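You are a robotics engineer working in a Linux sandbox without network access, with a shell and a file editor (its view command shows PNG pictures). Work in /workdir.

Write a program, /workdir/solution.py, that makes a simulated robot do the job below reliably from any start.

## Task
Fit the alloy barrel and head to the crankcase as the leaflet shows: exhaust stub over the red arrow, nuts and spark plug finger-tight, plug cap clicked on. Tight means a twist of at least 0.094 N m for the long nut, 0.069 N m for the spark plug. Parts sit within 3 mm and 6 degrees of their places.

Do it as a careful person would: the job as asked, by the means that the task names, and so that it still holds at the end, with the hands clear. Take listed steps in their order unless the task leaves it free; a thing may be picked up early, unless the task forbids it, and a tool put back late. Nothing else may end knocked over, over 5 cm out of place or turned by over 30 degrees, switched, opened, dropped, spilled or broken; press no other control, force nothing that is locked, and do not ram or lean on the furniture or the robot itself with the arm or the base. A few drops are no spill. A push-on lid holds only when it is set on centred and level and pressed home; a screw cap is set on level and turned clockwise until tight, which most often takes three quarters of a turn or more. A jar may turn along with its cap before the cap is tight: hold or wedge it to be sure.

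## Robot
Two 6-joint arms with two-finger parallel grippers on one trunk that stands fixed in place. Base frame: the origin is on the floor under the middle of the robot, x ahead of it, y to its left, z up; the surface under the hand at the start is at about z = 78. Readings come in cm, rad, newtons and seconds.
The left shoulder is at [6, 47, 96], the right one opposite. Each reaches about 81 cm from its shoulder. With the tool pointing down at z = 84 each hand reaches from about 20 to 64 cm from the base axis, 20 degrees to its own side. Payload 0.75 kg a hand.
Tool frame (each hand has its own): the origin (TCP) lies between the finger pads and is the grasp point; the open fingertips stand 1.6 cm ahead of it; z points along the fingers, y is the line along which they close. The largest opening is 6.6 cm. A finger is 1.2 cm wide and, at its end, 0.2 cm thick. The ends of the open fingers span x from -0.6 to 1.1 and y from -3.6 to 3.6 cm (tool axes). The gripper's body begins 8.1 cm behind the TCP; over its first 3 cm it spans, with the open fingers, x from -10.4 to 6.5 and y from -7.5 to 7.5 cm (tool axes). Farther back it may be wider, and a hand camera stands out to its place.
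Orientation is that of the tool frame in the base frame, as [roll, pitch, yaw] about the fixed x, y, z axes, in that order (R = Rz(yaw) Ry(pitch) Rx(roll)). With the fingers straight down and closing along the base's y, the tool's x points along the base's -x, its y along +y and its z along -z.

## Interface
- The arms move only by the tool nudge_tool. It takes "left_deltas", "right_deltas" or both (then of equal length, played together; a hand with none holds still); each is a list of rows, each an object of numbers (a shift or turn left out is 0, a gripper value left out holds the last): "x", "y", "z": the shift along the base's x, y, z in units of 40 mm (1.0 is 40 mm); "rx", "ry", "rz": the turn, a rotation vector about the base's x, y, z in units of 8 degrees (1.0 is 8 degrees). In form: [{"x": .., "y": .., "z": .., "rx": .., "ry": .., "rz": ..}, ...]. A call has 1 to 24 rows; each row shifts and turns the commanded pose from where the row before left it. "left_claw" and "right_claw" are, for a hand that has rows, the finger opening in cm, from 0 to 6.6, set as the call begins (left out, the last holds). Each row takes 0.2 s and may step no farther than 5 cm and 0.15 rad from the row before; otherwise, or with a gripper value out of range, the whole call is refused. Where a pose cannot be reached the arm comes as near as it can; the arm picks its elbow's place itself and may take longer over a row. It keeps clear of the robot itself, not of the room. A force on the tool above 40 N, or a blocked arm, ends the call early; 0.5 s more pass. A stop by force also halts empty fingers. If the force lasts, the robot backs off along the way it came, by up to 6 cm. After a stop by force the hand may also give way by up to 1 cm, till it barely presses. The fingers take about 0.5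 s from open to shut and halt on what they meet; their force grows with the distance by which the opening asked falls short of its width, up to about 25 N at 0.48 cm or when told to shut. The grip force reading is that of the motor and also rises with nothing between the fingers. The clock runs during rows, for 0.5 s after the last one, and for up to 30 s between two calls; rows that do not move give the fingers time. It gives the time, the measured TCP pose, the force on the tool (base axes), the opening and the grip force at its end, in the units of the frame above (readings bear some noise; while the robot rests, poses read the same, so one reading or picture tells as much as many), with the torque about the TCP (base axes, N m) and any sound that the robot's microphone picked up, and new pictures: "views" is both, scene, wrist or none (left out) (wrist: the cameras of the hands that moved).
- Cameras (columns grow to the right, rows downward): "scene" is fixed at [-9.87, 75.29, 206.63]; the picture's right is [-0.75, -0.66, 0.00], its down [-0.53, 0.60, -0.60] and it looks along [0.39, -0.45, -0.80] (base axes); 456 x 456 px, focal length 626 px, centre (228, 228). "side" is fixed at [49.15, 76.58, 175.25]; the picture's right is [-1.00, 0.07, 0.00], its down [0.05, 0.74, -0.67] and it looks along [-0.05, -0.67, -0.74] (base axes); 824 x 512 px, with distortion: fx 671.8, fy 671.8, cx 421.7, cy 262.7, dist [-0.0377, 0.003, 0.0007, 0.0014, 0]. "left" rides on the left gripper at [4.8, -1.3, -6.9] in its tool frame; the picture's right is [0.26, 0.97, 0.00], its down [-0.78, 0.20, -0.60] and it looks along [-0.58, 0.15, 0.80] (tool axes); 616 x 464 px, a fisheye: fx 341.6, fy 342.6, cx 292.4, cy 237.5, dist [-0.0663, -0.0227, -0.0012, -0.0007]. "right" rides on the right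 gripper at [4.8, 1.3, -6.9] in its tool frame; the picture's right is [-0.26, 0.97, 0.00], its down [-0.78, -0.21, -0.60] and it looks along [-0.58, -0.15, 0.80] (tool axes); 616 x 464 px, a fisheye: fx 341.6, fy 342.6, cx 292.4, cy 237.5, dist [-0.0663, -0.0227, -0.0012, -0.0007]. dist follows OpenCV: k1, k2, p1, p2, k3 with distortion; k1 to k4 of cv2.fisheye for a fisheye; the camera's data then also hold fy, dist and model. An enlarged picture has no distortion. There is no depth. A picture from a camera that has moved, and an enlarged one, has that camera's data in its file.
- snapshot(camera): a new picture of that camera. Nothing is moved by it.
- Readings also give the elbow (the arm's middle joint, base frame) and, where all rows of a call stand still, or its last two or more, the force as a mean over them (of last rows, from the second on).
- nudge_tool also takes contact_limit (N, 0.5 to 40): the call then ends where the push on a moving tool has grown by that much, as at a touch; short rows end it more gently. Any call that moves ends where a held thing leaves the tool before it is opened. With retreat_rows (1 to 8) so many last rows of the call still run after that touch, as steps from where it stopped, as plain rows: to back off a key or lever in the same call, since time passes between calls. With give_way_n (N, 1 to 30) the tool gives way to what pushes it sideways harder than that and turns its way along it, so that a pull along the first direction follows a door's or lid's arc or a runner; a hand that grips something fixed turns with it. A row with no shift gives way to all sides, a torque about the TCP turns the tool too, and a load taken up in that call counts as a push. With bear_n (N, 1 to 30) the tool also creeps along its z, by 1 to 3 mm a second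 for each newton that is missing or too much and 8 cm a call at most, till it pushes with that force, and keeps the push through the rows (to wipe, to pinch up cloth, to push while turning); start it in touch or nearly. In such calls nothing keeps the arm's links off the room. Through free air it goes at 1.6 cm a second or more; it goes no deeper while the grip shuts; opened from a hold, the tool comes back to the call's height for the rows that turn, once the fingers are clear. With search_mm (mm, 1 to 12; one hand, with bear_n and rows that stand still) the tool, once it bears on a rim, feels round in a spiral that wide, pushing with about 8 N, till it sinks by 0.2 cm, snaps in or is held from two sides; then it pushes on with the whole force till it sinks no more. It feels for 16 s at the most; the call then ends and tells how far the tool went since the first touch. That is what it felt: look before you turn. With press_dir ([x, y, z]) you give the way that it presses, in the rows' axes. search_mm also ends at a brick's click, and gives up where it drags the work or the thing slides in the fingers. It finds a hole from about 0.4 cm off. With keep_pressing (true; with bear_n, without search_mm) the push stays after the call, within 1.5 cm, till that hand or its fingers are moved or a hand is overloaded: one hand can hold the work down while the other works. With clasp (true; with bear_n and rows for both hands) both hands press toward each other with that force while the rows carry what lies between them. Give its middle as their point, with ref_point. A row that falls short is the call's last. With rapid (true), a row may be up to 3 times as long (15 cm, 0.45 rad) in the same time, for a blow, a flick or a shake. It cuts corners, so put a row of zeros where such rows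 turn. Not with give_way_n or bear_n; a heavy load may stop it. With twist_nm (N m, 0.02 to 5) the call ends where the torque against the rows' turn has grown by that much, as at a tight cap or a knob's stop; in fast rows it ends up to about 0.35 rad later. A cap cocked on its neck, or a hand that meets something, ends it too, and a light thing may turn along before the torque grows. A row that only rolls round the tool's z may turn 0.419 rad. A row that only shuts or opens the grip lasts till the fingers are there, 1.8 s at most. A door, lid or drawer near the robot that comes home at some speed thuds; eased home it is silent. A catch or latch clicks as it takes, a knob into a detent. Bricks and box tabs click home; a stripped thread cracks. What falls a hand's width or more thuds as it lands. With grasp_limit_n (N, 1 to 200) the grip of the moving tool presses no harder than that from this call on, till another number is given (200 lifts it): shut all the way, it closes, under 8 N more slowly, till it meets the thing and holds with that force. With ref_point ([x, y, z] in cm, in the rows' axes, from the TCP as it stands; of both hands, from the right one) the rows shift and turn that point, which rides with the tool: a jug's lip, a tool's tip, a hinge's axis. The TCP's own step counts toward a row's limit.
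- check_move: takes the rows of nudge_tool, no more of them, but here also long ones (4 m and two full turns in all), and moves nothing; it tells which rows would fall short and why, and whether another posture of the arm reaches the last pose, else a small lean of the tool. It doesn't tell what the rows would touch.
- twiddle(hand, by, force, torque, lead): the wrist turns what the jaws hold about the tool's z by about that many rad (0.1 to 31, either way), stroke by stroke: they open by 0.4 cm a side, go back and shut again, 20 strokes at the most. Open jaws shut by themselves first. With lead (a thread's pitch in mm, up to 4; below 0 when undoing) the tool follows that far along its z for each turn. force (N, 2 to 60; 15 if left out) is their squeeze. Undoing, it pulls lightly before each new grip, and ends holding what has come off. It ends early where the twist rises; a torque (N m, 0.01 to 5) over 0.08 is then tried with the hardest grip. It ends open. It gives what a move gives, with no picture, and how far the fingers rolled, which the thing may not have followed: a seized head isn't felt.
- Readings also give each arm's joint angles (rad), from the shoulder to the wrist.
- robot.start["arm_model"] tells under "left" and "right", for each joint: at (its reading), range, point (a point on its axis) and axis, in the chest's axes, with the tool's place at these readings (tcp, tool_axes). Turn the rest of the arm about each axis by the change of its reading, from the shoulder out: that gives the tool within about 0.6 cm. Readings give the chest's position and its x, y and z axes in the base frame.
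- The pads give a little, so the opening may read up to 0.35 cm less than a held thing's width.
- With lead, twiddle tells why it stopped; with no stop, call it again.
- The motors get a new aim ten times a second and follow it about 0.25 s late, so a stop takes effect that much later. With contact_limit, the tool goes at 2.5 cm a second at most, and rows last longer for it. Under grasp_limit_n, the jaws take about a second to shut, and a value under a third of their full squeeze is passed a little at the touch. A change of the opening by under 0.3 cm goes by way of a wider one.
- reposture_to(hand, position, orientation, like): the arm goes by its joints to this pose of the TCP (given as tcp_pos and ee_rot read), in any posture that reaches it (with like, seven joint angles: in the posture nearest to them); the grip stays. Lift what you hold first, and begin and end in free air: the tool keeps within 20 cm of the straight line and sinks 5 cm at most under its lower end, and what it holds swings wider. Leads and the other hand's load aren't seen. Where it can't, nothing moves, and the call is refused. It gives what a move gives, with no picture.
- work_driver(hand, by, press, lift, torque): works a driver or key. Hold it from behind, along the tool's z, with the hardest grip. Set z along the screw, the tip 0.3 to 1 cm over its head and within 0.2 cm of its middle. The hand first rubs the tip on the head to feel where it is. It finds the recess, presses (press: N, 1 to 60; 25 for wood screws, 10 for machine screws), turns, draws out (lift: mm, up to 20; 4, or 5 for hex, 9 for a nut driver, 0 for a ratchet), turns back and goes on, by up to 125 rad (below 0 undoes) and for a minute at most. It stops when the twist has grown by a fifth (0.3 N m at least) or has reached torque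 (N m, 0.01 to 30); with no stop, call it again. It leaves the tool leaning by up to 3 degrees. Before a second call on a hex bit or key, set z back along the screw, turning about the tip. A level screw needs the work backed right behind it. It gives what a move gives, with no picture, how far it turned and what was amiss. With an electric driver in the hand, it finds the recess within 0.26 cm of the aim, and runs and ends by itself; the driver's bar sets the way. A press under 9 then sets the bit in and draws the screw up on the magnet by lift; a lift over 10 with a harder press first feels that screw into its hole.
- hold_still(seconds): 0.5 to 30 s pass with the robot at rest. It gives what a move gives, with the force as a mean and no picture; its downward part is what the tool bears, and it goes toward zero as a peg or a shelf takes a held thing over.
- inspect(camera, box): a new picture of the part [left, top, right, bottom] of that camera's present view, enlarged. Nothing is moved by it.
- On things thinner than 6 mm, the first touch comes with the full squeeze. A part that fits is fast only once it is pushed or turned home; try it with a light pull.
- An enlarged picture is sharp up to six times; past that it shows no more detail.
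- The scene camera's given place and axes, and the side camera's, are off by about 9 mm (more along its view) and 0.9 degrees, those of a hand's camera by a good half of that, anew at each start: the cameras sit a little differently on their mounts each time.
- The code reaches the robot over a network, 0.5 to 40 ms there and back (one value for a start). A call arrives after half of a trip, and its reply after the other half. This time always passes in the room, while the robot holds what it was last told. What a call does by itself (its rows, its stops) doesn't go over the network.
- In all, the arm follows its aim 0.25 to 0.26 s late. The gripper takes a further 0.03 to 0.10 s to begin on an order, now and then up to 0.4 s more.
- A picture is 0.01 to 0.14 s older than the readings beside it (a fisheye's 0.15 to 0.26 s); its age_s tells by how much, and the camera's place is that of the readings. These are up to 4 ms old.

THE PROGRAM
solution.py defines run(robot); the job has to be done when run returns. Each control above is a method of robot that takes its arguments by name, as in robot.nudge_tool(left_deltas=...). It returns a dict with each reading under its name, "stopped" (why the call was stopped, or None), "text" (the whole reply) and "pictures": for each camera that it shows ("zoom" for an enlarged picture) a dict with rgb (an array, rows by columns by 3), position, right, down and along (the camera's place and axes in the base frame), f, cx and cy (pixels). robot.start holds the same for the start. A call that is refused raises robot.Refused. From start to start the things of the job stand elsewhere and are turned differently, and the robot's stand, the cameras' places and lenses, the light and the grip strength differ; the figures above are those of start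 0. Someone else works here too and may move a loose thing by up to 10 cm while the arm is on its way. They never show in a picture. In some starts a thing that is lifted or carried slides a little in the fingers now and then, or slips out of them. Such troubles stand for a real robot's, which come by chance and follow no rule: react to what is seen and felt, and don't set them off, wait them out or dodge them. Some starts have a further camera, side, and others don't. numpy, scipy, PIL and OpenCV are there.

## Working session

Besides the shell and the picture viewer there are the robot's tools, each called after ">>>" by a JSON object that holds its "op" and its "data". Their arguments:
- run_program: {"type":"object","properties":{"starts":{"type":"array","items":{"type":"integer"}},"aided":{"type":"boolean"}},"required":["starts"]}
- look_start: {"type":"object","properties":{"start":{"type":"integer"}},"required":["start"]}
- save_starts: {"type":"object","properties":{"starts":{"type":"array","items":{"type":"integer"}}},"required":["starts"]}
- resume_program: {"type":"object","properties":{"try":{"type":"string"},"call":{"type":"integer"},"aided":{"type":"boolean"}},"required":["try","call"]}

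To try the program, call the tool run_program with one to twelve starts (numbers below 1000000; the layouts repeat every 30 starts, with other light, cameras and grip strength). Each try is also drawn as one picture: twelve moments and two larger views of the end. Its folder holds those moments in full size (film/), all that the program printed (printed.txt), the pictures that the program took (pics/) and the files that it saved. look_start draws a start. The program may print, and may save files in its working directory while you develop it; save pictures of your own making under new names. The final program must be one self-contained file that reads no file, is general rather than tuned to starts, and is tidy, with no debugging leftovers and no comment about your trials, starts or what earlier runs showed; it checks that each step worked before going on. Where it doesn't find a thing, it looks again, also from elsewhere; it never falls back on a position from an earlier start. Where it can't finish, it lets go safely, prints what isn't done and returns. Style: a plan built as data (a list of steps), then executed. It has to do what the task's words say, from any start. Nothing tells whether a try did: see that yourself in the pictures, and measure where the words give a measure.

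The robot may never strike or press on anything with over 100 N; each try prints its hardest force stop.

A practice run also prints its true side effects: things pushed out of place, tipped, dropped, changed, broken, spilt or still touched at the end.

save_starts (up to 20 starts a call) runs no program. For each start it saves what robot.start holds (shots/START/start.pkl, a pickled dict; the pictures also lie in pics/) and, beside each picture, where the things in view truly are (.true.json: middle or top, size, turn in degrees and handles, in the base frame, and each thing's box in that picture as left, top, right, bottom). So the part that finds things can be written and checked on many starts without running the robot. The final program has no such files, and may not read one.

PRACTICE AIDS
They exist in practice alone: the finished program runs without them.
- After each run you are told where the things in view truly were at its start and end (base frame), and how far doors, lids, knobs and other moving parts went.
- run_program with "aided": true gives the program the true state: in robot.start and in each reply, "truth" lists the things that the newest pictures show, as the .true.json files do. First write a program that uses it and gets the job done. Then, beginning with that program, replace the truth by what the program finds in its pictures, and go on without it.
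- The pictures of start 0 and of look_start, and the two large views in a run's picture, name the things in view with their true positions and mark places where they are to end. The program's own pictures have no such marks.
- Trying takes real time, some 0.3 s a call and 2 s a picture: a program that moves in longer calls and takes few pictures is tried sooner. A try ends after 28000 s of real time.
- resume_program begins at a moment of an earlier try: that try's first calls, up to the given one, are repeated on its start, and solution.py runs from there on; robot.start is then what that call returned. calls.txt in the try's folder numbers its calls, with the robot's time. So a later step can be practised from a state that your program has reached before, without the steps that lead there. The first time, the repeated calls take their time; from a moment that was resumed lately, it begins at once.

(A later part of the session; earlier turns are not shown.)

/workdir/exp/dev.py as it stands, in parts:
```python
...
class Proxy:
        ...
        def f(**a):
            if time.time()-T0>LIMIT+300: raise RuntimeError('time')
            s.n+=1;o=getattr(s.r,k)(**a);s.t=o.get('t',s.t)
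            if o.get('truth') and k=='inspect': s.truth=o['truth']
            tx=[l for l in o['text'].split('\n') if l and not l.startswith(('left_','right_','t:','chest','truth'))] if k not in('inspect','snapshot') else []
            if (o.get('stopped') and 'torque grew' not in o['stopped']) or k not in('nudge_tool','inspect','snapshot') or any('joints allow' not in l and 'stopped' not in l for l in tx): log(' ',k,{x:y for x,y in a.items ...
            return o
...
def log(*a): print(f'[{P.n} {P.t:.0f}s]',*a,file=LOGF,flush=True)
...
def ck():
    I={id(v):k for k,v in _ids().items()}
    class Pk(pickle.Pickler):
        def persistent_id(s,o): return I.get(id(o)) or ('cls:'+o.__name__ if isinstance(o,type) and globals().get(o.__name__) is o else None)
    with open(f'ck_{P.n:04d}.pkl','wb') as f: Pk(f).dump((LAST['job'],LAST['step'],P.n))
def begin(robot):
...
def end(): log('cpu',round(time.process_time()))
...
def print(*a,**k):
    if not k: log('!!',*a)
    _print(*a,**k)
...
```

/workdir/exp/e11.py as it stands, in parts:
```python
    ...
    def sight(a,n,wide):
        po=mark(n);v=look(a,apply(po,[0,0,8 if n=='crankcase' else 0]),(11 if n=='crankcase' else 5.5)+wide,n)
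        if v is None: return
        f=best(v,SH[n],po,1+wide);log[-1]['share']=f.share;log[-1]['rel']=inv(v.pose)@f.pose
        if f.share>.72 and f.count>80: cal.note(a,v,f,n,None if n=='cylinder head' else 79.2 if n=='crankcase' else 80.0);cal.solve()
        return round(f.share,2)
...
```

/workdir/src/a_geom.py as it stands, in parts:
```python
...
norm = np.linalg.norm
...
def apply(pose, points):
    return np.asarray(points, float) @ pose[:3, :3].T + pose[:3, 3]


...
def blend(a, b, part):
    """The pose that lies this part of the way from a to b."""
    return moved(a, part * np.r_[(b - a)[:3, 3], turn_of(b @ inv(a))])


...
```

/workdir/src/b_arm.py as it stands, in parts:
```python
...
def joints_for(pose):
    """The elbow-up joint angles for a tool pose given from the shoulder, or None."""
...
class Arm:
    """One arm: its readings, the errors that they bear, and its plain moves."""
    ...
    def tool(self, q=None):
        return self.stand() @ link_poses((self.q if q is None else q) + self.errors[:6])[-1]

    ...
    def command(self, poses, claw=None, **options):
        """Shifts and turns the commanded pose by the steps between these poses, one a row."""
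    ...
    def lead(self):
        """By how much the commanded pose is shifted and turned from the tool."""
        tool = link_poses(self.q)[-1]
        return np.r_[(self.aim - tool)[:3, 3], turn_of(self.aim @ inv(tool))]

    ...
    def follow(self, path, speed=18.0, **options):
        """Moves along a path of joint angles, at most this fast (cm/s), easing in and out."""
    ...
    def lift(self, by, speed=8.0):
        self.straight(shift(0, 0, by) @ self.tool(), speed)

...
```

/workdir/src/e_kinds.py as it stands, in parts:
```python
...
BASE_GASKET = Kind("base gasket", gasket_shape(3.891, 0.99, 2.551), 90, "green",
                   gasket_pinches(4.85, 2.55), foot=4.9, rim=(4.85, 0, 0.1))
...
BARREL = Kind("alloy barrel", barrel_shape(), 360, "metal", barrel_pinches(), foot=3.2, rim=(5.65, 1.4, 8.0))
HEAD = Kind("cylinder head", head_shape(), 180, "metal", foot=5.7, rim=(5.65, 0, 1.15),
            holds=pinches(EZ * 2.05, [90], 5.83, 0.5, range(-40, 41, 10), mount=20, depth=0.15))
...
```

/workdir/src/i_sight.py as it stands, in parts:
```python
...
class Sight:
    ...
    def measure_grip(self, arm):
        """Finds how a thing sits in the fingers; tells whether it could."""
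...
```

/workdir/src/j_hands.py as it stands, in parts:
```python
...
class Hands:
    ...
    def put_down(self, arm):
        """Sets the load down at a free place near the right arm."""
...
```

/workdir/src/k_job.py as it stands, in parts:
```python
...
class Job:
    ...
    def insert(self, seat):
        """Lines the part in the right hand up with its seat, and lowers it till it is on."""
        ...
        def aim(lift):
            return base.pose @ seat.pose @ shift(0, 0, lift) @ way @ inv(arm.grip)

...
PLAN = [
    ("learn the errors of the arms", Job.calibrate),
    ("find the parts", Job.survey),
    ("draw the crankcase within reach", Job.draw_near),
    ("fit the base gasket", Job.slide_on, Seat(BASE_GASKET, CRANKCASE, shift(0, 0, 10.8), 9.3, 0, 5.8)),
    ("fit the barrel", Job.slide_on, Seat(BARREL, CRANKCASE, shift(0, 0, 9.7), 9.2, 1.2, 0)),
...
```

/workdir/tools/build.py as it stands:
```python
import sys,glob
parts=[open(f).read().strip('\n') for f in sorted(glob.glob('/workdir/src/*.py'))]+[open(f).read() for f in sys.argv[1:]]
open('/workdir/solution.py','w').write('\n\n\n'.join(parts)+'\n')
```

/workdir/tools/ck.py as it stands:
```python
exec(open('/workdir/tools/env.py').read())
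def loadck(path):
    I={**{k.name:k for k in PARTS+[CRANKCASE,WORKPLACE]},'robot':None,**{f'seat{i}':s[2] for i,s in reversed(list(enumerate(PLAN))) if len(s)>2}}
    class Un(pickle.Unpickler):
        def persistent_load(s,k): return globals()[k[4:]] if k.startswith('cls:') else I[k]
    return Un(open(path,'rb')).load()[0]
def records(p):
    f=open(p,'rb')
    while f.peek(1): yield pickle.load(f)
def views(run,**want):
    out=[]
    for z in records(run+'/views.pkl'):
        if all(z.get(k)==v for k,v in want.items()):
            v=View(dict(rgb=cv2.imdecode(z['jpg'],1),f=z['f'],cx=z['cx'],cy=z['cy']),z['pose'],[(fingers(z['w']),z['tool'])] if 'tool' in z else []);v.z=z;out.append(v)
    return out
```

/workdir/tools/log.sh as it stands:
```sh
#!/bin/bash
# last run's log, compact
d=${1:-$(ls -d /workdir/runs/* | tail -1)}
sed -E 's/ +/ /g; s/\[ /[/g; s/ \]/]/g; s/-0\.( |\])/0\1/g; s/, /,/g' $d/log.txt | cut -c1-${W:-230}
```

View /workdir/runs/034_start300/film.png

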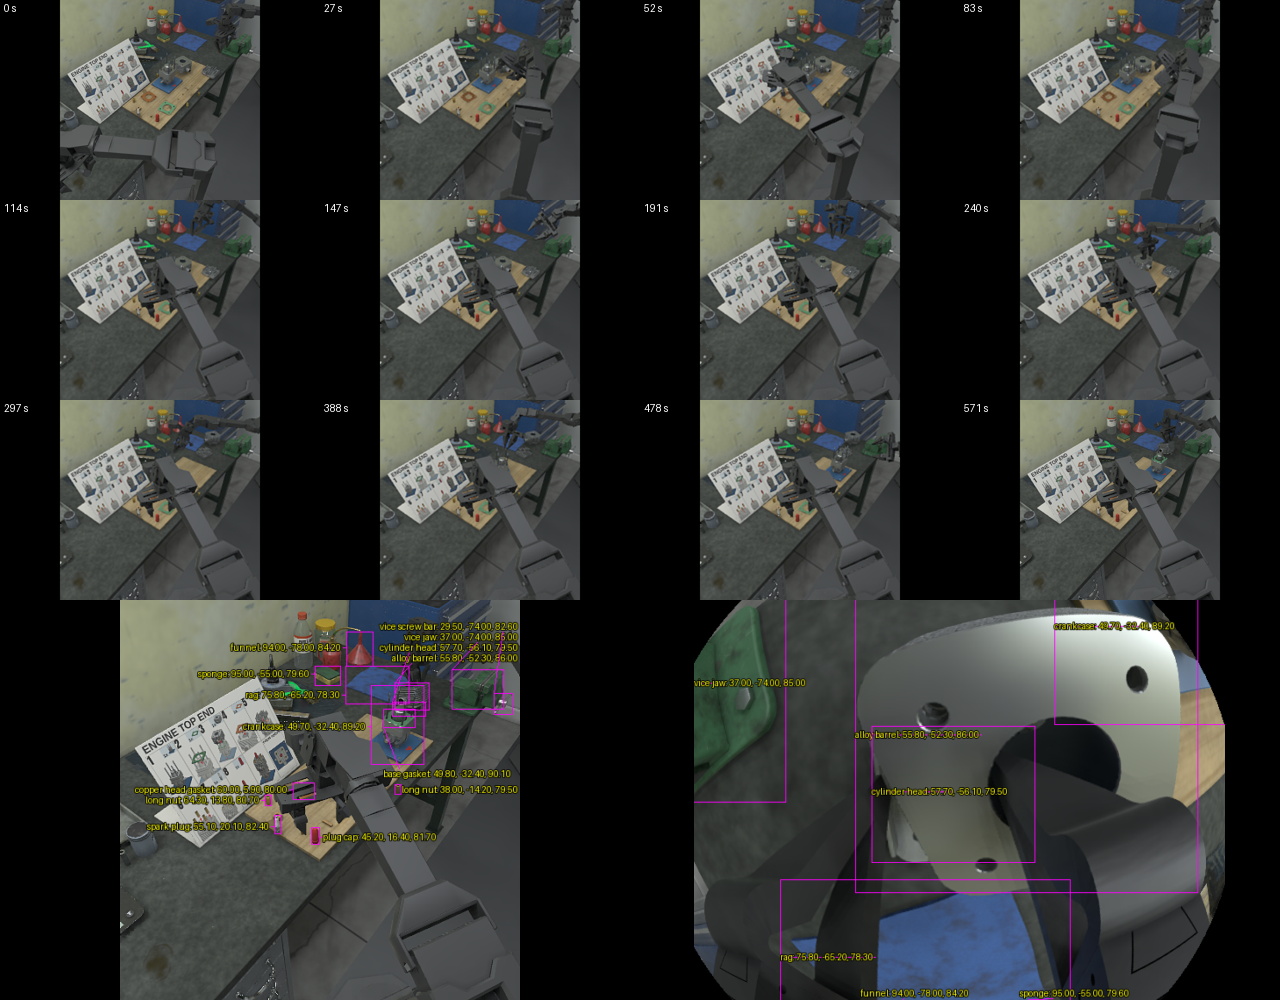

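```bash
cd /workdir && export OMP_NUM_THREADS=1 OPENBLAS_NUM_THREADS=1; cat > exp/q1.py <<'E'
exec(open('/workdir/tools/ck.py').read())
np.set_printoptions(precision=3)
class Stop(Exception): pass
def plan(job,f):
    out=[]
    def send(s,goals,**k):
        out.append(np.array(goals));raise Stop
    old=Arm.send;Arm.send=send
    try: f(job)
    except Stop: pass
    Arm.send=old;return out[0]
job=loadck('runs/034_start300/ck_0419.pkl');print(job.right.q,job.right.force,job.right.lead())
print(plan(job,lambda j:j.insert(PLAN[4][2]))[:8])
for n in ('0420','0423','0427','0431'):
    j=loadck(f'runs/034_start300/ck_{n}.pkl');print(n,j.right.q,j.right.tool()[:3,3],j.right.force)
for s in (301,305,307,318):
  for p in sorted(glob.glob(f'runs/034_start{s}/ck_*')):
    j=loadck(p)
    if j.right.held and j.right.held.kind is BARREL:
        try: g=plan(j,lambda j:j.insert(PLAN[4][2]));print(p,j.right.q[:3],(g[4]-g[3]),j.right.force,j.right.lead()[:3])
        except Exception as e: print(p,e)
E
python3 exp/q1.py; W=150 tools/log.sh runs/034_start300 | grep -A14 -m1 "PICK right alloy" | tail -8
```

```text
[-0.527  0.91   0.681  0.016  1.362 -0.086] [-8.23  4.35 -7.62] [ 0.022 -0.281  1.663  0.    -0.04  -0.004]
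[[-0.512  0.897  0.683  0.02   1.374 -0.11 ]
 [-0.482  0.871  0.688  0.027  1.399 -0.159]
 [-0.453  0.846  0.692  0.033  1.425 -0.208]
 [-0.422  0.82   0.697  0.04   1.45  -0.258]
 [-0.392  0.794  0.702  0.047  1.475 -0.307]
 [-0.362  0.768  0.706  0.054  1.501 -0.357]
 [-0.332  0.741  0.711  0.061  1.527 -0.407]
 [-0.301  0.715  0.716  0.068  1.553 -0.457]]
0420 [-0.398  0.908  0.691  0.053  1.474 -0.312] [ 59.894 -69.149  88.813] [ 2.5 -2.  -3.4]
0423 [-0.356  0.901  0.732  0.069  1.527 -0.358] [ 59.13  -65.914  88.018] [-11.    4.4  -4. ]
0427 [-0.295  0.909  0.701  0.124  1.657 -0.212] [ 58.607 -61.07   88.817] [-9.8  2.9 -6.4]
0431 [-0.264  0.915  0.7    0.11   1.738 -0.195] [ 57.397 -59.264  88.803] [-8.7  2.5 -6. ]
runs/034_start301/ck_0445.pkl [-0.423  0.683  1.143] [ 0.034 -0.031 -0.001  0.     0.03   0.02 ] [ 1.77 -1.1  -9.87] [ 1.477 -2.602  3.218]
runs/034_start305/ck_0451.pkl [-0.602  0.627  1.244] [ 0.036 -0.03  -0.001 -0.     0.029  0.008] [ 2.08 -1.17 -9.65] [ 0.478 -0.649  2.75 ]
runs/034_start307/ck_0215.pkl matmul: Input operand 1 does not have enough dimensions (has 0, gufunc core with signature (n?,k),(k,m?)->(n?,m?) requires 1)
runs/034_start307/ck_0222.pkl matmul: Input operand 1 does not have enough dimensions (has 0, gufunc core with signature (n?,k),(k,m?)->(n?,m?) requires 1)
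runs/034_start307/ck_0509.pkl [-0.525  0.597  1.287] [ 0.041 -0.029  0.008 -0.     0.021  0.103] [ 1.26 -1.06 -9.74] [ 0.344 -0.792  2.387]
runs/034_start307/ck_0510.pkl [-0.281  0.414  1.298] [ 0.044 -0.013 -0.014  0.001  0.028  0.109] [-2.3  0.2  1.9] [0. 0. 0.]
runs/034_start307/ck_0541.pkl [-0.528  0.543  1.382] [ 0.04  -0.02  -0.012  0.     0.032  0.097] [  0.99  -0.77 -10.2 ] [ 0.49  -0.366  2.552]
runs/034_start318/ck_0449.pkl [-0.508  0.618  1.265] [ 0.039 -0.022 -0.009 -0.     0.03   0.099] [ 1.26 -0.44 -9.87] [ 0.562 -0.478  2.629]
runs/034_start318/ck_0501.pkl index 4 is out of bounds for axis 0 with size 1
runs/034_start318/ck_0567.pkl index 4 is out of bounds for axis 0 with size 3
runs/034_start318/ck_0612.pkl index 4 is out of bounds for axis 0 with size 2
[163 246s] grip r alloy barrel m0.84 n236 d [0.03 0.01 0.] [0. 0.3 0] [60.12 -74.38 85.61] y149.9 t2.6 | true [61.2,-73.2,85.7] y150.0 t3 z[81.4,90.1]
[164 248s] settle True 0 [-0.08 0.23 -0.26] [0.3 0.4 -0.2]
[170 253s] sink left -0.01 moved [0.03 -0.11 -0.92] [-0.2 -0.5 0.] F [-3.4 2.2 2.5]
[170 253s] RELEASE alloy barrel [60.3 -74.47 81.82] y149.8 t0.2 w 3.67 F [-3.4 2.2 2.5]
[174 257s] refit r alloy barrel m0.84 n258 d [-0.02 0.12 -0.16] [0.8 -0.1 -0.3] [60.33 -74.46 81.84] y149.7 t0.8 | true [61.4,-73.2,82.0] y150.0 t0 z[
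[174 257s] PICK right cylinder head [42.16 -37.85 80.67] y-2.3 t0.0 lean 0 use 2 cost 0.0
[179 268s] refit r cylinder head m0.94 n396 d [0.03 0.06 -0.01] [0 0.4 0.2] [42.2 -37.79 80.66] y-2.1 t0.4 | true [42.5,-37.3,80.7] y-2.0 t0 z[79.2,82
[181 270s] settle True 1 [0 -0.08 -0.01] [0.1 -0.2 -0.1]
```

```bash
cd /workdir && export OMP_NUM_THREADS=1 OPENBLAS_NUM_THREADS=1; cat > exp/q2.py <<'E'
exec(open('/workdir/exp/q1.py').read().split("job=loadck")[0])
for s in (306,322,327,309,307):
  print(s)
  for p in sorted(glob.glob(f'runs/034_start{s}/ck_0[0-2]*')):
    j=loadck(p)
    if j.right.held and j.right.held.kind is BARREL:
        a=j.right;m=apply(a.tool()@a.grip,BARREL.middle);print(p[-8:],a.q,'r',norm((m-a.shoulder)[:2]).round(1),a.force,end=' ')
        try: g=plan(j,lambda j:j.hands.put_down(j.right));print((g[4]-g[3]))
        except Exception as e: print(e)
E
python3 exp/q2.py;  W=170 tools/log.sh runs/034_start322 | grep -A30 -m1 "PICK right alloy" | grep -v "stops so far: .,the hardest at 40 N$" | grep -v Setback
```

```text
306
0164.pkl [ 0.387  0.827  0.915 -0.001  1.461  0.046] r 53.8 [-10.4  -3.6  -3.9] [-0.038 -0.029  0.024 -0.001  0.    -0.001]
0168.pkl [ 0.408  0.828  0.866  0.066  1.545 -0.008] r 53.2 [-1.  -0.4 -2.9] [-0.03  -0.075  0.136 -0.008 -0.074  0.004]
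0171.pkl [0.502 0.824 0.871 0.037 1.537 0.104] r 52.9 [ 2.9  0.7 -4.4] [-0.041 -0.027  0.024 -0.003 -0.003 -0.004]
0174.pkl [0.558 0.815 0.941 0.01  1.497 0.014] r 52.4 [-5.7 -4.3 -3.2] [-0.043 -0.017  0.025 -0.002 -0.017  0.001]
322
0245.pkl [0.075 0.815 0.723 0.293 1.827 2.304] r 52.4 [-9.9 -0.3 -8.4] [-0.038 -0.039  0.087 -0.014 -0.043 -0.159]
0250.pkl [0.141 0.855 0.578 0.274 1.995 2.273] r 51.4 [-10.8  -2.1  -6.8] [-0.03  -0.036  0.04  -0.036  0.    -0.083]
0253.pkl [0.225 0.828 0.622 0.221 1.96  2.066] r 52.0 [-10.   -3.   -7.3] [-0.039 -0.052  0.056 -0.004 -0.003 -0.071]
0256.pkl [0.268 0.802 0.667 0.217 1.982 1.838] r 51.2 [-10.3  -2.9  -7.1] [-0.048 -0.005  0.024 -0.002  0.006 -0.096]
327
0163.pkl [0.315 0.854 0.742 0.269 1.34  2.128] r 64.5 [ 2.4  0.5 -3.8] [-0.014 -0.004  0.009 -0.015 -0.008 -0.128]
0167.pkl [0.422 0.852 0.682 0.206 1.505 1.923] r 62.5 [ 2.9  0.3 -2.7] [-0.019 -0.011  0.012 -0.014 -0.006 -0.134]
0170.pkl [0.456 0.851 0.691 0.211 1.574 1.728] r 61.0 [ 3.4  0.7 -2.6] [-0.01  -0.019  0.036 -0.029 -0.018 -0.123]
0173.pkl [0.54  0.848 0.595 0.161 1.738 1.445] r 59.4 [ 1.4  0.8 -2.8] [-0.028 -0.028  0.059 -0.016 -0.043 -0.145]
309
0197.pkl [ 0.406  0.903  0.782 -0.094  1.17   0.426] r 64.0 [-9.  -3.3 -3.4] [-0.033 -0.042  0.035  0.01   0.008 -0.008]
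0203.pkl [ 0.527  0.928  0.554 -0.08   1.481  0.388] r 61.6 [-11.6  -8.2  -8.5] [-0.039 -0.05   0.092  0.01  -0.046 -0.007]
0206.pkl [ 0.539  0.927  0.671 -0.08   1.432  0.387] r 60.0 [-11.5  -7.1  -3.3] [-0.041 -0.035  0.042  0.01  -0.014 -0.007]
0210.pkl [ 0.551  0.952  0.6   -0.034  1.55   0.307] r 58.2 [-1.4 -1.  -4.2] [-0.038 -0.043  0.042  0.007 -0.009 -0.003]
307
0215.pkl [ 0.231  0.676  1.144 -0.024  1.449 -2.234] r 51.4 [-5.8 -2.7 -3.2] [-0.02  -0.014  0.009 -0.018  0.012  0.093]
0222.pkl [ 0.307  0.312  1.084  0.373  1.697 -1.101] r 49.4 [ 6.57  1.92 -5.51] [-0.036  0.018 -0.007 -0.03   0.006  0.06 ]
[219 308s] PICK right alloy barrel [59. -34.35 82.68] y-44.4 t25.7 lean 19 use 1 cost 1.7
[224 322s] refit r alloy barrel m0.90 n176 d [0.11 0.07 -0.06] [-0.1 -0.4 0] [59.11 -34.27 82.62] y-44.4 t25.3 | true [59.0,-34.9,82.9] y-44.0 t26 z[75.7,90.1] 
[229 326s] settle True 4 [-0.07 0.05 -0.17] [0.1 0.1 0.3]
[237 335s] sink left -0.01 moved [-0.02 0.01 -2.56] [0.4 -0.8 -0.2] F [-5.4 -0.8 2.5]
[238 336s] closed 3.64 of 3.95
[244 342s] grip r alloy barrel m0.93 n151 d [-0.28 0.23 -0.23] [-4.4 3.7 5.4] [59.14 -34.76 91.84] y-50.7 t22.1 | true [59.0,-35.4,92.1] y-51.0 t22 z[85.2,99.0] w3.64
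[245 344s] nudge_tool {} stops so far: 1,the hardest at 40 N|stopped in row 5 (right hand): the force on the tool passed its limit at 40 N (the readings are from after th
[245 344s] RECOVER
[250 351s] nudge_tool {} stops so far: 2,the hardest at 40 N|stopped in row 4 (right hand): the force on the tool passed its limit at 40 N (the readings are from after th
[250 351s] RECOVER
[253 355s] nudge_tool {} stops so far: 3,the hardest at 40 N|stopped in row 5 (right hand): the force on the tool passed its limit at 40 N (the readings are from after th
[253 355s] RECOVER
[256 359s] nudge_tool {} stops so far: 4,the hardest at 40 N|stopped in row 5 (right hand): the force on the tool passed its limit at 40 N (the readings are from after th
[256 359s] RECOVER
[259 363s] nudge_tool {} stops so far: 5,the hardest at 40 N|stopped in row 5 (right hand): the force on the tool passed its limit at 40 N (the readings are from after th
[259 363s] cpu 49
```

```bash
cd /workdir && cat > exp/r7.py <<'E'
def run(robot):
    job,step=begin(robot);a=job.right
    np.set_printoptions(precision=3)
    try:
        a.lift(3,4.0);q0=a.q.copy();log(q0,a.force)
        def back():
            for _ in range(3):
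                try:
                    for j in (1,2): 
                        g=a.q.copy();g[j]=q0[j];a.follow([g],4.0)
                    a.follow([q0],4.0);return
                except Setback: log('back stopped')
        for d in ([0,-.1,0],[0,0,.1],[0,-.1,.1],[0,-.1,-.05],[-.1,0,0],[-.1,-.1,0],[-.1,-.1,.1]):
            for rows in (12,6,3):
                d6=np.r_[d,0,-d[1]-d[2],0];s=a.q.copy()
                try: a.send([s+d6*(k+1)/rows for k in range(rows)]);r='ok'
                except Setback as e: r=str(e)[26:44]
                log('T',d,rows,r,(a.q-s)[:3],a.force,a.reply['right_wrist_torque'])
                back()
    except Exception: log(traceback.format_exc())
    end()
E
python3 tools/build.py exp/dev.py exp/r7.py; ls runs/034_start327/ck_*; echo /workdir/runs/034_start327/ck_0163.pkl > resume.txt
L(){ W=${3:-175} tools/log.sh runs/034_start$1 | grep -v "roll \|settle True" | grep -B$4 -A$5 -m${6:-1} "$2"; echo; }; L 301 "missed the base" 175 12 6; L 305 "missed the copper" 175 7 22;  L 318 "missed the base" 175 4 3
```

```text
runs/034_start327/ck_0000.pkl
runs/034_start327/ck_0102.pkl
runs/034_start327/ck_0143.pkl
runs/034_start327/ck_0163.pkl
runs/034_start327/ck_0167.pkl
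runs/034_start327/ck_0170.pkl
runs/034_start327/ck_0173.pkl
[344 473s] PICK left base gasket [41.37 16.37 80.07] y5.9 t0.0 lean 0 use 2 cost 0.0
[350 486s] refit l base gasket m0.98 n158 d [-0.03 -0.12 -0.06] [-0.1 -0.1 -0.2] [41.34 16.25 80.] y5.7 t0.1 | true [41.1,16.4,80.1] y-84.0 t0 z[80.0,80.1] 
[354 490s] sink left 0.02 moved [0.05 -0.13 -0.92] [-0.2 -0.2 -0.2] F [0.2 -1.2 2.7]
[356 492s] closed 2.25 of 2.3
[359 495s] grip l base gasket m0.97 n143 d [0.05 -0.01 -0.06] [-1.4 -0.2 -0.7] [41.23 16.32 83.57] y6.3 t1.0 | true [41.0,16.5,83.6] y-84.0 t1 z[83.5,83.8] w2.25
[362 498s] grip l base gasket m0.98 n143 d [-0.08 0.07 0.01] [0.1 0. 0.1] [46.16 -0.18 82.19] y-59.8 t1.7 | true [46.0,0.0,82.2] y-150.0 t2 z[82.0,82.5] w2.25
[367 504s] sink left 0.53 moved [-0.05 -0.09 -0.41] [-0.2 -0.8 0.] F [1.4 -2.9 -1.2]
[367 504s] RELEASE base gasket [45.99 -0.22 79.67] y-60.0 t0.6 w 2.25 F [1.4 -2.9 -1.2]
[371 508s] refit l base gasket m0.98 n164 d [-0.05 -0.09 0.01] [0 -0.1 0.] [45.99 -0.23 79.25] y-60.0 t0.1 | true [45.8,-0.1,79.3] y-150.0 t0 z[79.2,79.3] 
[371 508s] PICK right base gasket [45.99 -0.23 79.25] y-60.0 t0.0 lean 0 use 2 cost 1.0
[376 518s] refit r base gasket m0.98 n155 d [-0.12 -0.05 -0.05] [0 0.5 0.1] [45.87 -0.28 79.2] y-59.9 t0.5 | true [45.8,-0.1,79.3] y-150.0 t0 z[79.2,79.3] 
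[380 521s] sink left -0.08 moved [-0.09 -0.1 -0.55] [0.1 -0.1 0] F [8.7 10.3 1.5]
[387 528s] !! Setback in 'fit the base gasket': the fingers missed the base gasket
[387 528s] RECOVER
[392 534s] refit r crankcase m0.96 n657 d [0.05 -0.01 -0.03] [0. 0.1 0.1] [44.78 -22.64 89.13] y-8.3 t0.3 | true [44.8,-22.4,89.2] y-8.0 t0 z[79.2,99.3] 
[392 534s] PICK right base gasket [45.87 -0.28 79.25] y-59.9 t0.0 lean 0 use 2 cost 1.0
[395 538s] refit r base gasket m0.98 n168 d [-0.38 -0.22 -0.03] [-0.1 0.3 -0.2] [45.49 -0.51 79.22] y-60.0 t0.4 | true [45.4,-0.3,79.3] y-150.0 t0 z[79.2,79.3] 
[398 541s] sink left 0.02 moved [0.08 0.06 -0.57] [0.5 -0.3 -0.1] F [1.3 0.8 3.3]
[404 546s] closed 2.21 of 2.3

[492 645s] sink left 0.04 moved [-0.14 -0.08 -8.11] [0.4 -1. 0] F [2.6 1.1 -1.6]
[492 645s] RELEASE alloy barrel [46.18 -27.79 93.] y-30.2 t1.4 w 3.67 F [2.6 1.1 -1.6]
[496 649s] refit r alloy barrel m0.82 n243 d [-0.11 -0.04 0.02] [-0.2 0.2 0.1] [46.17 -27.77 92.92] y-30.1 t0.3 | true [45.6,-28.1,92.9] y-30.0 t0 z[88.9,96.9] 
[496 649s] STEP 5 fit the head gasket cpu 62
[496 649s] PICK right copper head gasket [50.47 5.61 80.06] y-8.3 t0.0 lean 30 use 1 cost 0.2
[500 656s] refit r copper head gasket m0.98 n143 d [0.07 0.04 0.02] [-0.2 -0.2 0.] [50.55 5.65 80.08] y-8.3 t0.3 | true [50.0,5.9,80.0] y-98.0 t0 z[80.0,80.1] 
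[503 659s] sink left -0.04 moved [0.05 0.05 -0.77] [0.1 0 -0.1] F [-0.5 -0.5 1.8]
[506 664s] !! Setback in 'fit the head gasket': the fingers missed the copper head gasket
[506 664s] RECOVER
[511 670s] refit r crankcase m0.94 n580 d [-0.01 -0.01 -0.02] [-0.3 0 0] [46.26 -27.71 89.14] y-30.3 t0.2 | true [45.9,-27.5,89.2] y-30.0 t0 z[79.2,99.3] 
[511 670s] PICK right copper head gasket [50.55 5.65 80.05] y-8.3 t0.0 lean 30 use 1 cost 0.2
[514 674s] refit r copper head gasket m0.46 n73 BAD d [-1.5 -0.42 0.03] [-0.5 -0.1 -7.1] [49.05 5.23 80.08] y-15.4 t0.5 | true [48.5,5.5,80.0] y-115.0 t0 z[80.0,80.1] 
[514 674s] !! Setback in 'fit the head gasket': the copper head gasket is not where it was
[514 674s] RECOVER
[519 681s] refit r crankcase m0.89 n665 d [0 -0.03 -0.02] [-0.1 0. 0.] [46.25 -27.74 89.14] y-30.3 t0.1 | true [45.9,-27.5,89.2] y-30.0 t0 z[79.2,99.3] 
[523 687s] sweep l [43.29 9.9 79.2] ['copper head gasket']
[524 687s] examine l copper head gasket m0.96 n186 True [49.04 5.13 80.04] y65.0 t0.3 | true [48.5,5.5,80.0] y-115.0 t0 z[80.0,80.1]
[524 687s] PICK right copper head gasket [49.04 5.13 80.05] y65.0 t0.0 lean 20 use 2 cost 0.1
[528 695s] refit r copper head gasket m0.97 n146 d [0.03 0.11 0.03] [-0.3 -0.2 -0.1] [49.06 5.24 80.08] y65.0 t0.3 | true [48.5,5.5,80.0] y-115.0 t0 z[80.0,80.1] 
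[531 698s] sink left -0.22 moved [-0.27 -0.18 -0.89] [-0.2 0.4 0.4] F [7.5 9.2 -2.1]
[538 705s] !! Setback in 'fit the head gasket': the fingers missed the copper head gasket
[538 705s] RECOVER
[543 712s] refit r crankcase m0.90 n652 d [-0.01 -0.03 -0.05] [0.1 0.1 -0.1] [46.24 -27.77 89.11] y-30.4 t0.1 | true [45.9,-27.5,89.2] y-30.0 t0 z[79.2,99.3] 
[543 712s] PICK right copper head gasket [49.06 5.24 80.05] y65.0 t0.0 lean 20 use 2 cost 0.1
[546 717s] refit r copper head gasket m0.47 n74 BAD d [-1.56 -0.61 0.07] [0. 0.1 -27.3] [47.5 4.63 80.12] y37.6 t0.1 | true [46.6,4.7,79.8] y-142.0 t7 z[79.0,80.7] 
[546 717s] !! Setback in 'fit the head gasket': the copper head gasket is not where it was
[546 717s] RECOVER
[551 724s] refit r crankcase m0.92 n798 d [-0.05 0 0.01] [-0.1 -0.3 0.] [46.19 -27.77 89.17] y-30.4 t0.3 | true [45.9,-27.5,89.2] y-30.0 t0 z[79.2,99.3] 
[555 730s] sweep l [44.85 11.7 79.2] ['copper head gasket']
[556 730s] examine l copper head gasket m0.94 n182 True [47.03 4.42 80.] y37.2 t6.8 | true [46.6,4.7,79.8] y-142.0 t7 z[79.0,80.7]

[357 512s] STEP 3 fit the base gasket cpu 47
[357 512s] PICK right base gasket [35.67 11.93 80.04] y6.6 t0.0 lean 20 use 2 cost 0.1
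[362 522s] refit r base gasket m0.98 n156 d [0.03 0.01 -0.03] [-0.1 0.1 0.1] [35.71 11.94 80.01] y6.6 t0.2 | true [36.2,11.4,80.1] y-84.0 t0 z[80.0,80.1] 
[371 531s] sink left -0.06 moved [0.07 0.33 -1.01] [1.1 -0.4 -0.4] F [1.2 1.6 2.3]
[376 536s] !! Setback in 'fit the base gasket': the fingers missed the base gasket
[376 536s] RECOVER
[381 543s] refit r crankcase m0.92 n612 d [0.03 0.02 0.03] [0. 0 -0.1] [45.42 -22.14 89.21] y-41.8 t0.1 | true [45.5,-22.7,89.2] y-42.0 t0 z[79.2,99.3] 
[381 543s] PICK right base gasket [35.71 11.94 80.05] y6.6 t0.0 lean 20 use 2 cost 0.1
```

>>> {"op": "resume_program", "data": {"try": "034_start327", "call": 163, "aided": true}}

```text
start 327: the program ran to its end; ended at 355 s after 96 calls; force stops 16, the hardest at 40 N; side effects: te barrel is still touched; picture: runs/035_start327/film.png
truly, at the start (base frame, cm): crankcase middle [59.0, -1.0, 89.2], turned -90.0 degrees; base gasket middle [46.2, 16.5, 80.1], turned -84.0 degrees; alloy barrel middle [65.1, -19.7, 83.2], turned -121.0 degrees; copper head gasket middle [60.0, 16.0, 80.0], turned -98.0 degrees; cylinder head middle [46.8, -21.0, 80.7], turned -85.0 degrees; long nut middle [48.2, 29.5, 80.7], turned 173.0 degrees; long nut middle [40.7, 6.7, 80.7], turned -77.0 degrees; long nut middle [41.3, -12.4, 80.7], turned -83.0 degrees; long nut middle [37.9, 12.0, 79.5], turned 24.0 degrees; spark plug middle [50.0, 35.3, 81.2], turned -153.0 degrees; plug cap middle [44.5, 33.3, 79.0], turned -175.0 degrees; engine parts board middle [54.0, -1.0, 79.3], turned -90.0 degrees
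truly, at the end (base frame, cm): crankcase middle [59.0, -1.0, 89.2], turned -90.0 degrees; base gasket middle [46.2, 16.5, 80.1], turned -84.0 degrees; alloy barrel middle [65.1, -23.3, 88.6], turned -111.0 degrees; copper head gasket middle [60.0, 16.0, 80.0], turned -98.0 degrees; cylinder head middle [46.8, -21.0, 80.7], turned -85.0 degrees; long nut middle [48.2, 29.5, 80.7], turned 173.0 degrees; long nut middle [40.7, 6.7, 80.7], turned -77.0 degrees; long nut middle [41.3, -12.4, 80.7], turned -84.0 degrees; long nut middle [37.9, 12.0, 79.5], turned 24.0 degrees; spark plug middle [50.0, 35.3, 81.2], turned -153.0 degrees; plug cap middle [44.5, 33.3, 79.0], turned -175.0 degrees; engine parts board middle [54.0, -1.0, 79.3], turned -90.0 degrees; rusty flat bar middle [91.8, -14.0, 78.5], turned -152.0 degrees; pale bristled brush middle [94.3, -17.4, 84.1], turned 54.0 degrees; dark bristled brush middle [96.5, -30.1, 78.6], turned 163.0 degrees; rag middle [75.8, -55.2, 78.3], its own corners [[64.7, -45.2, 78.3], [65.6, -65.6, 78.3], [86.1, -64.8, 78.3], [85.3, -44.4, 78.4]], 100% lying open
truly, parts that move: vice jaw slides from 0 (shut) to 80 (open) mm: 0 at the start, 0 to 0 on the way, 0 at the end; vice screw bar turns from 0 (shut) to 200 (open) degrees: 0 at the start, 0 to 0 on the way, 0 at the end
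```

```bash
cd /workdir && W=150 tools/log.sh | grep -v "nudge_tool"
```

```text
[163 215s] resumed right [-0.38 -0.37 0.05 -0.11 0.45 -0.6]
[163 215s] resumed left [-1.94 2.75 -8.69 2.14 5.6 -1.74]
[164 217s] [0.321 0.869 0.634 0.271 1.443 2.152] [-12.1 -4.4 -7.6]
[165 220s] T [0,-0.1,0] 12 ok [0 0.002 -0.07] [25.5 8.7 -9.4] [0.02,0.08,0.0]
[167 222s] back stopped
[171 227s] T [0,-0.1,0] 6 ok [-0.001 -0.001 -0.03] [28.2 8.9 -10.8] [0.04,0.07,-0.04]
[173 228s] back stopped
[177 233s] T [0,-0.1,0] 3 ok [-0.001 -0.001 -0.02] [35.5 11.4 -9.1] [0.0,0.11,-0.01]
[178 233s] back stopped
[182 240s] T [0,0,0.1] 12 ok [0. -0.002 0.115] [14.9 4.2 -5.] [0.01,0.37,0.02]
[186 246s] T [0,0,0.1] 6 ok [0 -0.002 0.116] [16.9 4.6 -6.4] [-0.02,0.31,0.04]
[190 252s] T [0,0,0.1] 3 ok [0. -0.001 0.113] [15.5 5.4 -5.8] [0.06,0.33,0.03]
[194 259s] T [0,-0.1,0.1] 12 stopped in row 11 [0 -0.002 0.062] [0.2 -0.3 -3.6] [0.08,0.3,0.05]
[198 264s] T [0,-0.1,0.1] 6 stopped in row 6 [0.001 0 0.084] [-4.9 -1.3 -4.4] [0.09,0.27,0.03]
[202 269s] T [0,-0.1,0.1] 3 stopped in row 3 [0. -0.001 0.054] [-7.5 -2.9 -6.1] [0.05,0.34,0.01]
[206 275s] T [0,-0.1,-0.05] 12 ok [-0.003 -0.001 -0.095] [25.1 8.6 -9.8] [0.01,0.07,-0.06]
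[207 276s] back stopped
[211 282s] T [0,-0.1,-0.05] 6 ok [0. 0. -0.105] [27.5 8.1 -8.6] [0.05,0.07,0.03]
[212 283s] back stopped
[216 290s] T [0,-0.1,-0.05] 3 ok [0. -0.001 -0.053] [33.2 11.4 -10.2] [0.07,0.08,0.0]
[218 291s] back stopped
[222 298s] T [-0.1,0,0] 12 ok [-0.1 0.002 -0.007] [-0.6 0.1 -7.] [0.05,0.11,-0.04]
[226 304s] T [-0.1,0,0] 6 ok [-0.099 0.001 0.021] [4.5 1.7 -8.9] [0.08,0.1,-0.04]
[230 309s] T [-0.1,0,0] 3 ok [-0.101 0.002 -0.012] [1.2 -0.2 -9.6] [0.05,0.1,-0.01]
[234 316s] T [-0.1,-0.1,0] 12 stopped in row 12 [-0.097 0.001 -0.045] [2.1 0.9 -3.] [0.07,0.26,0.03]
[238 323s] T [-0.1,-0.1,0] 6 stopped in row 6 [-0.096 0.001 -0.017] [-2. -0.5 -4.5] [0.04,0.24,0.03]
[242 328s] T [-0.1,-0.1,0] 3 ok [-0.104 0.002 -0.018] [32.1 7.4 -10.3] [0.06,0.1,-0.04]
[244 330s] back stopped
[248 337s] T [-0.1,-0.1,0.1] 12 stopped in row 11 [-0.079 0. 0.082] [-3.1 0.1 -5.6] [0.06,0.15,-0.01]
[252 343s] T [-0.1,-0.1,0.1] 6 stopped in row 6 [-0.076 0 0.084] [-5.6 -1.6 -5.] [0.03,0.15,-0.01]
[256 349s] T [-0.1,-0.1,0.1] 3 stopped in row 3 [-0.077 0.003 0.081] [-11.3 -3.1 -5.6] [0.1,0.08,0.0]
[259 355s] cpu 2
```

```bash
cd /workdir && cat > exp/r7.py <<'E'
def run(robot):
    job,step=begin(robot);a=job.right
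    np.set_printoptions(precision=3)
    R=lambda:norm((apply(a.tool()@a.grip,BARREL.middle)-a.shoulder)[:2]).round(1)
    JL=lambda:(joints_for(a.aim)-a.q)[:5] if joints_for(a.aim) is not None else None
    try:
        a.follow([a.q+[0,0,-.2,0,.2,0]],5.);log(a.q,a.force,R(),JL())
        a.follow([a.q+[-.25,0,0,0,0,0]],8.)
        for k in range(13):
            a.follow([a.q+[0,0,0,0,.3 if k==0 else .05,0]],5.)
            s=a.q.copy();aim=a.aim.copy()
            try: a.send([s+np.array([0,-.07,0,0,0,0])*(k+1)/6 for k in range(6)]);r='ok'
            except Setback as e: r=str(e)[26:44]
            log('T',s[1:3],'r',R(),r,(a.q-s)[1:3],a.force,JL())
            if r=='ok': a.command([blend(a.aim,aim,p) for p in np.linspace(0,1,6)])
            if k%4==0: job.sight.measure_grip(a)
    except Exception: log(traceback.format_exc())
    end()
E
python3 tools/build.py exp/dev.py exp/r7.py;  cat > exp/q3.py <<'E'
exec(open('/workdir/tools/ck.py').read())
np.set_printoptions(precision=3)
for p in sorted(glob.glob('runs/034_start3[01][1578]/ck_0[3-7]*')):
    j=loadck(p);a=j.right
    if a.held and a.held.kind in (BARREL,HEAD,BASE_GASKET): print(p[14:],a.held.kind.name[-6:],a.q[1:3],'r',norm((apply(a.tool()@a.grip,a.held.kind.middle)-a.shoulder)[:2]).round(1),a.force,joints_for(a.aim)-a.q)
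E
python3 exp/q3.py
```

```text
301/ck_0407.pkl gasket [0.953 0.77 ] r 60.7 [-0.37  0.34 -4.11] [-0.074 -0.121  0.151  0.106 -0.086 -0.493]
301/ck_0445.pkl barrel [0.683 1.143] r 52.1 [ 1.77 -1.1  -9.87] [-0.03   0.114 -0.317 -0.009  0.233 -0.417]
301/ck_0553.pkl r head [0.547 1.509] r 46.6 [ 1.03 -0.09 -7.64] [-0.039  0.046 -0.166 -0.027  0.16  -0.42 ]
305/ck_0408.pkl gasket [0.903 0.845] r 61.4 [ 1.25  1.6  -3.37] [ 0.001 -0.036 -0.011  0.007  0.011 -0.008]
305/ck_0451.pkl barrel [0.627 1.244] r 52.4 [ 2.08 -1.17 -9.65] [-0.006 -0.035 -0.033  0.001  0.02  -0.011]
305/ck_0608.pkl r head [0.467 1.65 ] r 43.6 [ 0.57 -0.56 -7.58] [ 0.    -0.031 -0.014 -0.016  0.009  0.003]
307/ck_0468.pkl gasket [0.956 0.785] r 65.4 [ 2.06  4.1  -3.69] [-0.001 -0.063  0.06   0.025 -0.047 -0.024]
307/ck_0509.pkl barrel [0.597 1.287] r 49.5 [ 1.26 -1.06 -9.74] [-0.006 -0.039 -0.015 -0.01  -0.001 -0.007]
307/ck_0510.pkl barrel [0.414 1.298] r 49.3 [-2.3  0.2  1.9] [ 0. -0.  0.  0. -0.  0.]
307/ck_0541.pkl barrel [0.543 1.382] r 48.3 [  0.99  -0.77 -10.2 ] [ 0.    -0.045 -0.014 -0.004  0.004  0.005]
315/ck_0391.pkl gasket [1.055 0.548] r 67.0 [-0.14  0.15 -3.37] [ 0.001 -0.066  0.089 -0.014 -0.077  0.026]
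315/ck_0434.pkl barrel [0.89  0.712] r 60.7 [-0.84  0.51 -8.14] [ 0.004 -0.046  0.008 -0.015 -0.032  0.012]
315/ck_0435.pkl barrel [0.89  0.691] r 58.9 [-1.9  0.3 -3.9] [ 0.  0. -0.  0.  0.  0.]
315/ck_0438.pkl barrel [0.892 0.768] r 56.8 [-11.4   3.1  -4.8] [ 0. -0.  0. -0. -0.  0.]
315/ck_0442.pkl barrel [0.861 0.801] r 54.7 [-10.8   2.8  -3.2] [ 0.  0.  0. -0.  0.  0.]
315/ck_0446.pkl barrel [0.851 0.792] r 53.4 [-13.2   2.   -4.2] [-0. -0.  0. -0.  0. -0.]
318/ck_0410.pkl gasket [0.878 1.005] r 63.9 [-0.08  0.39 -4.18] [ 0.002 -0.036 -0.011 -0.016  0.002  0.015]
318/ck_0449.pkl barrel [0.618 1.265] r 49.8 [ 1.26 -0.44 -9.87] [ 0.001 -0.044 -0.014 -0.01  -0.001  0.008]
318/ck_0501.pkl barrel [0.38  1.009] r 46.7 [ -8.16  -6.78 -10.57] [ 0.009 -0.012 -0.005 -0.012 -0.007  0.004]
318/ck_0567.pkl barrel [0.354 1.091] r 46.9 [ -7.69  -6.01 -10.11] [ 0.01  -0.012 -0.004 -0.01  -0.005  0.008]
318/ck_0612.pkl barrel [0.374 1.028] r 46.6 [ -8.2   -6.28 -10.35] [ 0.009 -0.02   0.009 -0.012 -0.009  0.016]
318/ck_0732.pkl r head [0.423 1.732] r 42.3 [ 0.26 -0.04 -7.66] [ 0.003 -0.029 -0.009 -0.006 -0.002  0.012]
```

>>> {"op": "resume_program", "data": {"try": "034_start327", "call": 163, "aided": true}}

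```text
start 327: the program ran to its end; ended at 277 s after 49 calls; force stops 1, the hardest at 40 N; side effects: te barrel is still touched; picture: runs/036_start327/film.png
truly, at the start (base frame, cm): crankcase middle [59.0, -1.0, 89.2], turned -90.0 degrees; base gasket middle [46.2, 16.5, 80.1], turned -84.0 degrees; alloy barrel middle [65.1, -19.7, 83.2], turned -121.0 degrees; copper head gasket middle [60.0, 16.0, 80.0], turned -98.0 degrees; cylinder head middle [46.8, -21.0, 80.7], turned -85.0 degrees; long nut middle [48.2, 29.5, 80.7], turned 173.0 degrees; long nut middle [40.7, 6.7, 80.7], turned -77.0 degrees; long nut middle [41.3, -12.4, 80.7], turned -83.0 degrees; long nut middle [37.9, 12.0, 79.5], turned 24.0 degrees; spark plug middle [50.0, 35.3, 81.2], turned -153.0 degrees; plug cap middle [44.5, 33.3, 79.0], turned -175.0 degrees; engine parts board middle [54.0, -1.0, 79.3], turned -90.0 degrees
truly, at the end (base frame, cm): crankcase middle [59.0, -1.0, 89.2], turned -90.0 degrees; base gasket middle [46.2, 16.5, 80.1], turned -84.0 degrees; alloy barrel middle [49.5, -40.9, 90.1], turned -101.0 degrees; copper head gasket middle [60.0, 16.0, 80.0], turned -98.0 degrees; cylinder head middle [46.8, -21.0, 80.7], turned -85.0 degrees; long nut middle [48.2, 29.5, 80.7], turned 173.0 degrees; long nut middle [40.7, 6.7, 80.7], turned -77.0 degrees; long nut middle [41.3, -12.4, 80.7], turned -84.0 degrees; long nut middle [37.9, 12.0, 79.5], turned 24.0 degrees; spark plug middle [50.0, 35.3, 81.2], turned -153.0 degrees; plug cap middle [44.5, 33.3, 79.0], turned -175.0 degrees; vice jaw middle [37.0, -64.0, 85.0], slid to 0.0 (shut 0.0, open 8.0); vice screw bar middle [29.5, -64.0, 82.6], turned to 0.0 degrees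 (shut 0.0, open 200.0); rag middle [75.8, -55.2, 78.3], its own corners [[64.7, -45.2, 78.3], [65.6, -65.6, 78.3], [86.1, -64.8, 78.3], [85.3, -44.4, 78.4]], 100% lying open; engine parts board middle [54.0, -1.0, 79.3], turned -90.0 degrees
truly, parts that move: vice jaw slides from 0 (shut) to 80 (open) mm: 0 at the start, 0 to 0 on the way, 0 at the end; vice screw bar turns from 0 (shut) to 200 (open) degrees: 0 at the start, 0 to 0 on the way, 0 at the end
```

```bash
cd /workdir && W=190 tools/log.sh | grep -v "nudge_tool"
```

```text
[163 215s] resumed right [-0.38 -0.37 0.05 -0.11 0.45 -0.6]
[163 215s] resumed left [-1.94 2.75 -8.69 2.14 5.6 -1.74]
[164 217s] [0.321 0.869 0.52 0.274 1.552 2.136] [-11.3 -4. -8.4] 64.1 [-0.006 -0.016 0.019 -0.005 -0.011]
[167 224s] T [0.898 0.476] r 57.5 ok [-0.027 -0.068] [15. 0.4 -4.1] [-0.005 -0.079 0.096 -0.011 -0.048]
[170 226s] grip r alloy barrel m0.96 n179 d [0.032 -0.014 0.006] [0.3 0.5 0.] [62.81 -39.875 92.495] y-118.4 t16.0 | true [62.0,-39.0,92.7] y-118.0 t16 z[86.6,98.7] w3.6
[172 229s] T [0.888 0.463] r 56.1 ok [-0.01 -0.011] [9.4 0.2 -9.1] [-0.005 -0.088 0.073 -0.011 -0.037]
[175 233s] T [0.878 0.477] r 55.0 ok [-0.011 -0.033] [3.9 -0.1 -8.3] [-0.005 -0.079 0.085 -0.016 -0.042]
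[178 237s] T [0.893 0.449] r 53.7 ok [-0.045 0.022] [3.4 0. -7.2] [-0.005 -0.06 0.058 -0.017 -0.029]
[181 241s] T [0.876 0.48] r 52.5 ok [-0.019 -0.026] [10.4 0.2 -6.2] [-0.005 -0.07 0.079 -0.02 -0.04]
[184 244s] grip r alloy barrel m0.94 n177 d [0.015 0.018 0.041] [0 0.2 0.] [58.122 -40.398 93.107] y-113.1 t25.6 | true [57.3,-39.5,93.4] y-112.0 t26 z[86.2,100.6] w3.6
[186 246s] T [0.884 0.463] r 51.4 ok [-0.03 -0.006] [10.8 0.6 -5.6] [-0.005 -0.069 0.081 -0.024 -0.04]
[189 250s] T [0.877 0.482] r 50.2 ok [-0.015 -0.046] [1.9 -0.6 -7.7] [-0.005 -0.076 0.099 -0.026 -0.05]
[192 254s] T [0.871 0.528] r 48.8 ok [-0.008 -0.016] [4.2 0.8 -8.7] [-0.004 -0.073 0.017 -0.022 -0.007]
[195 258s] T [0.867 0.576] r 48.1 ok [-0.036 -0.005] [10.1 0.4 -6.6] [-0.004 -0.032 -0.06 -0.014 0.063]
[198 260s] grip r alloy barrel m0.87 n165 d [0.018 -0.003 0.036] [0.1 0.4 -0.1] [53.657 -41.127 92.161] y-106.4 t36.2 | true [52.9,-40.4,92.6] y-106.0 t36 z[84.3,100.8] w3.6
[200 263s] T [0.855 0.614] r 47.4 ok [-0.046 -0.001] [7.5 0.1 -6.9] [-0.003 -0.007 -0.109 -0.013 0.114]
[203 267s] T [0.834 0.644] r 46.7 ok [-0.047 0.012] [5.7 0.3 -7.4] [-0.002 0.013 -0.146 -0.008 0.163]
[206 272s] T [0.815 0.684] r 46.0 ok [-0.048 0.01] [6.9 0.4 -7.3] [-0.001 0.03 -0.178 -0.006 0.207]
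[209 275s] T [0.787 0.743] r 45.0 ok [0 0.001] [8.9 1.3 -4.5] [-0.001 0.004 -0.213 -0.005 0.254]
[212 277s] grip r alloy barrel m0.91 n172 d [0.012 -0.003 -0.006] [0.1 0. 0.1] [50.311 -41.63 89.597] y-101.6 t44.6 | true [49.5,-40.9,90.1] y-101.0 t45 z[81.3,98.9] w3.6
[212 277s] cpu 2
```

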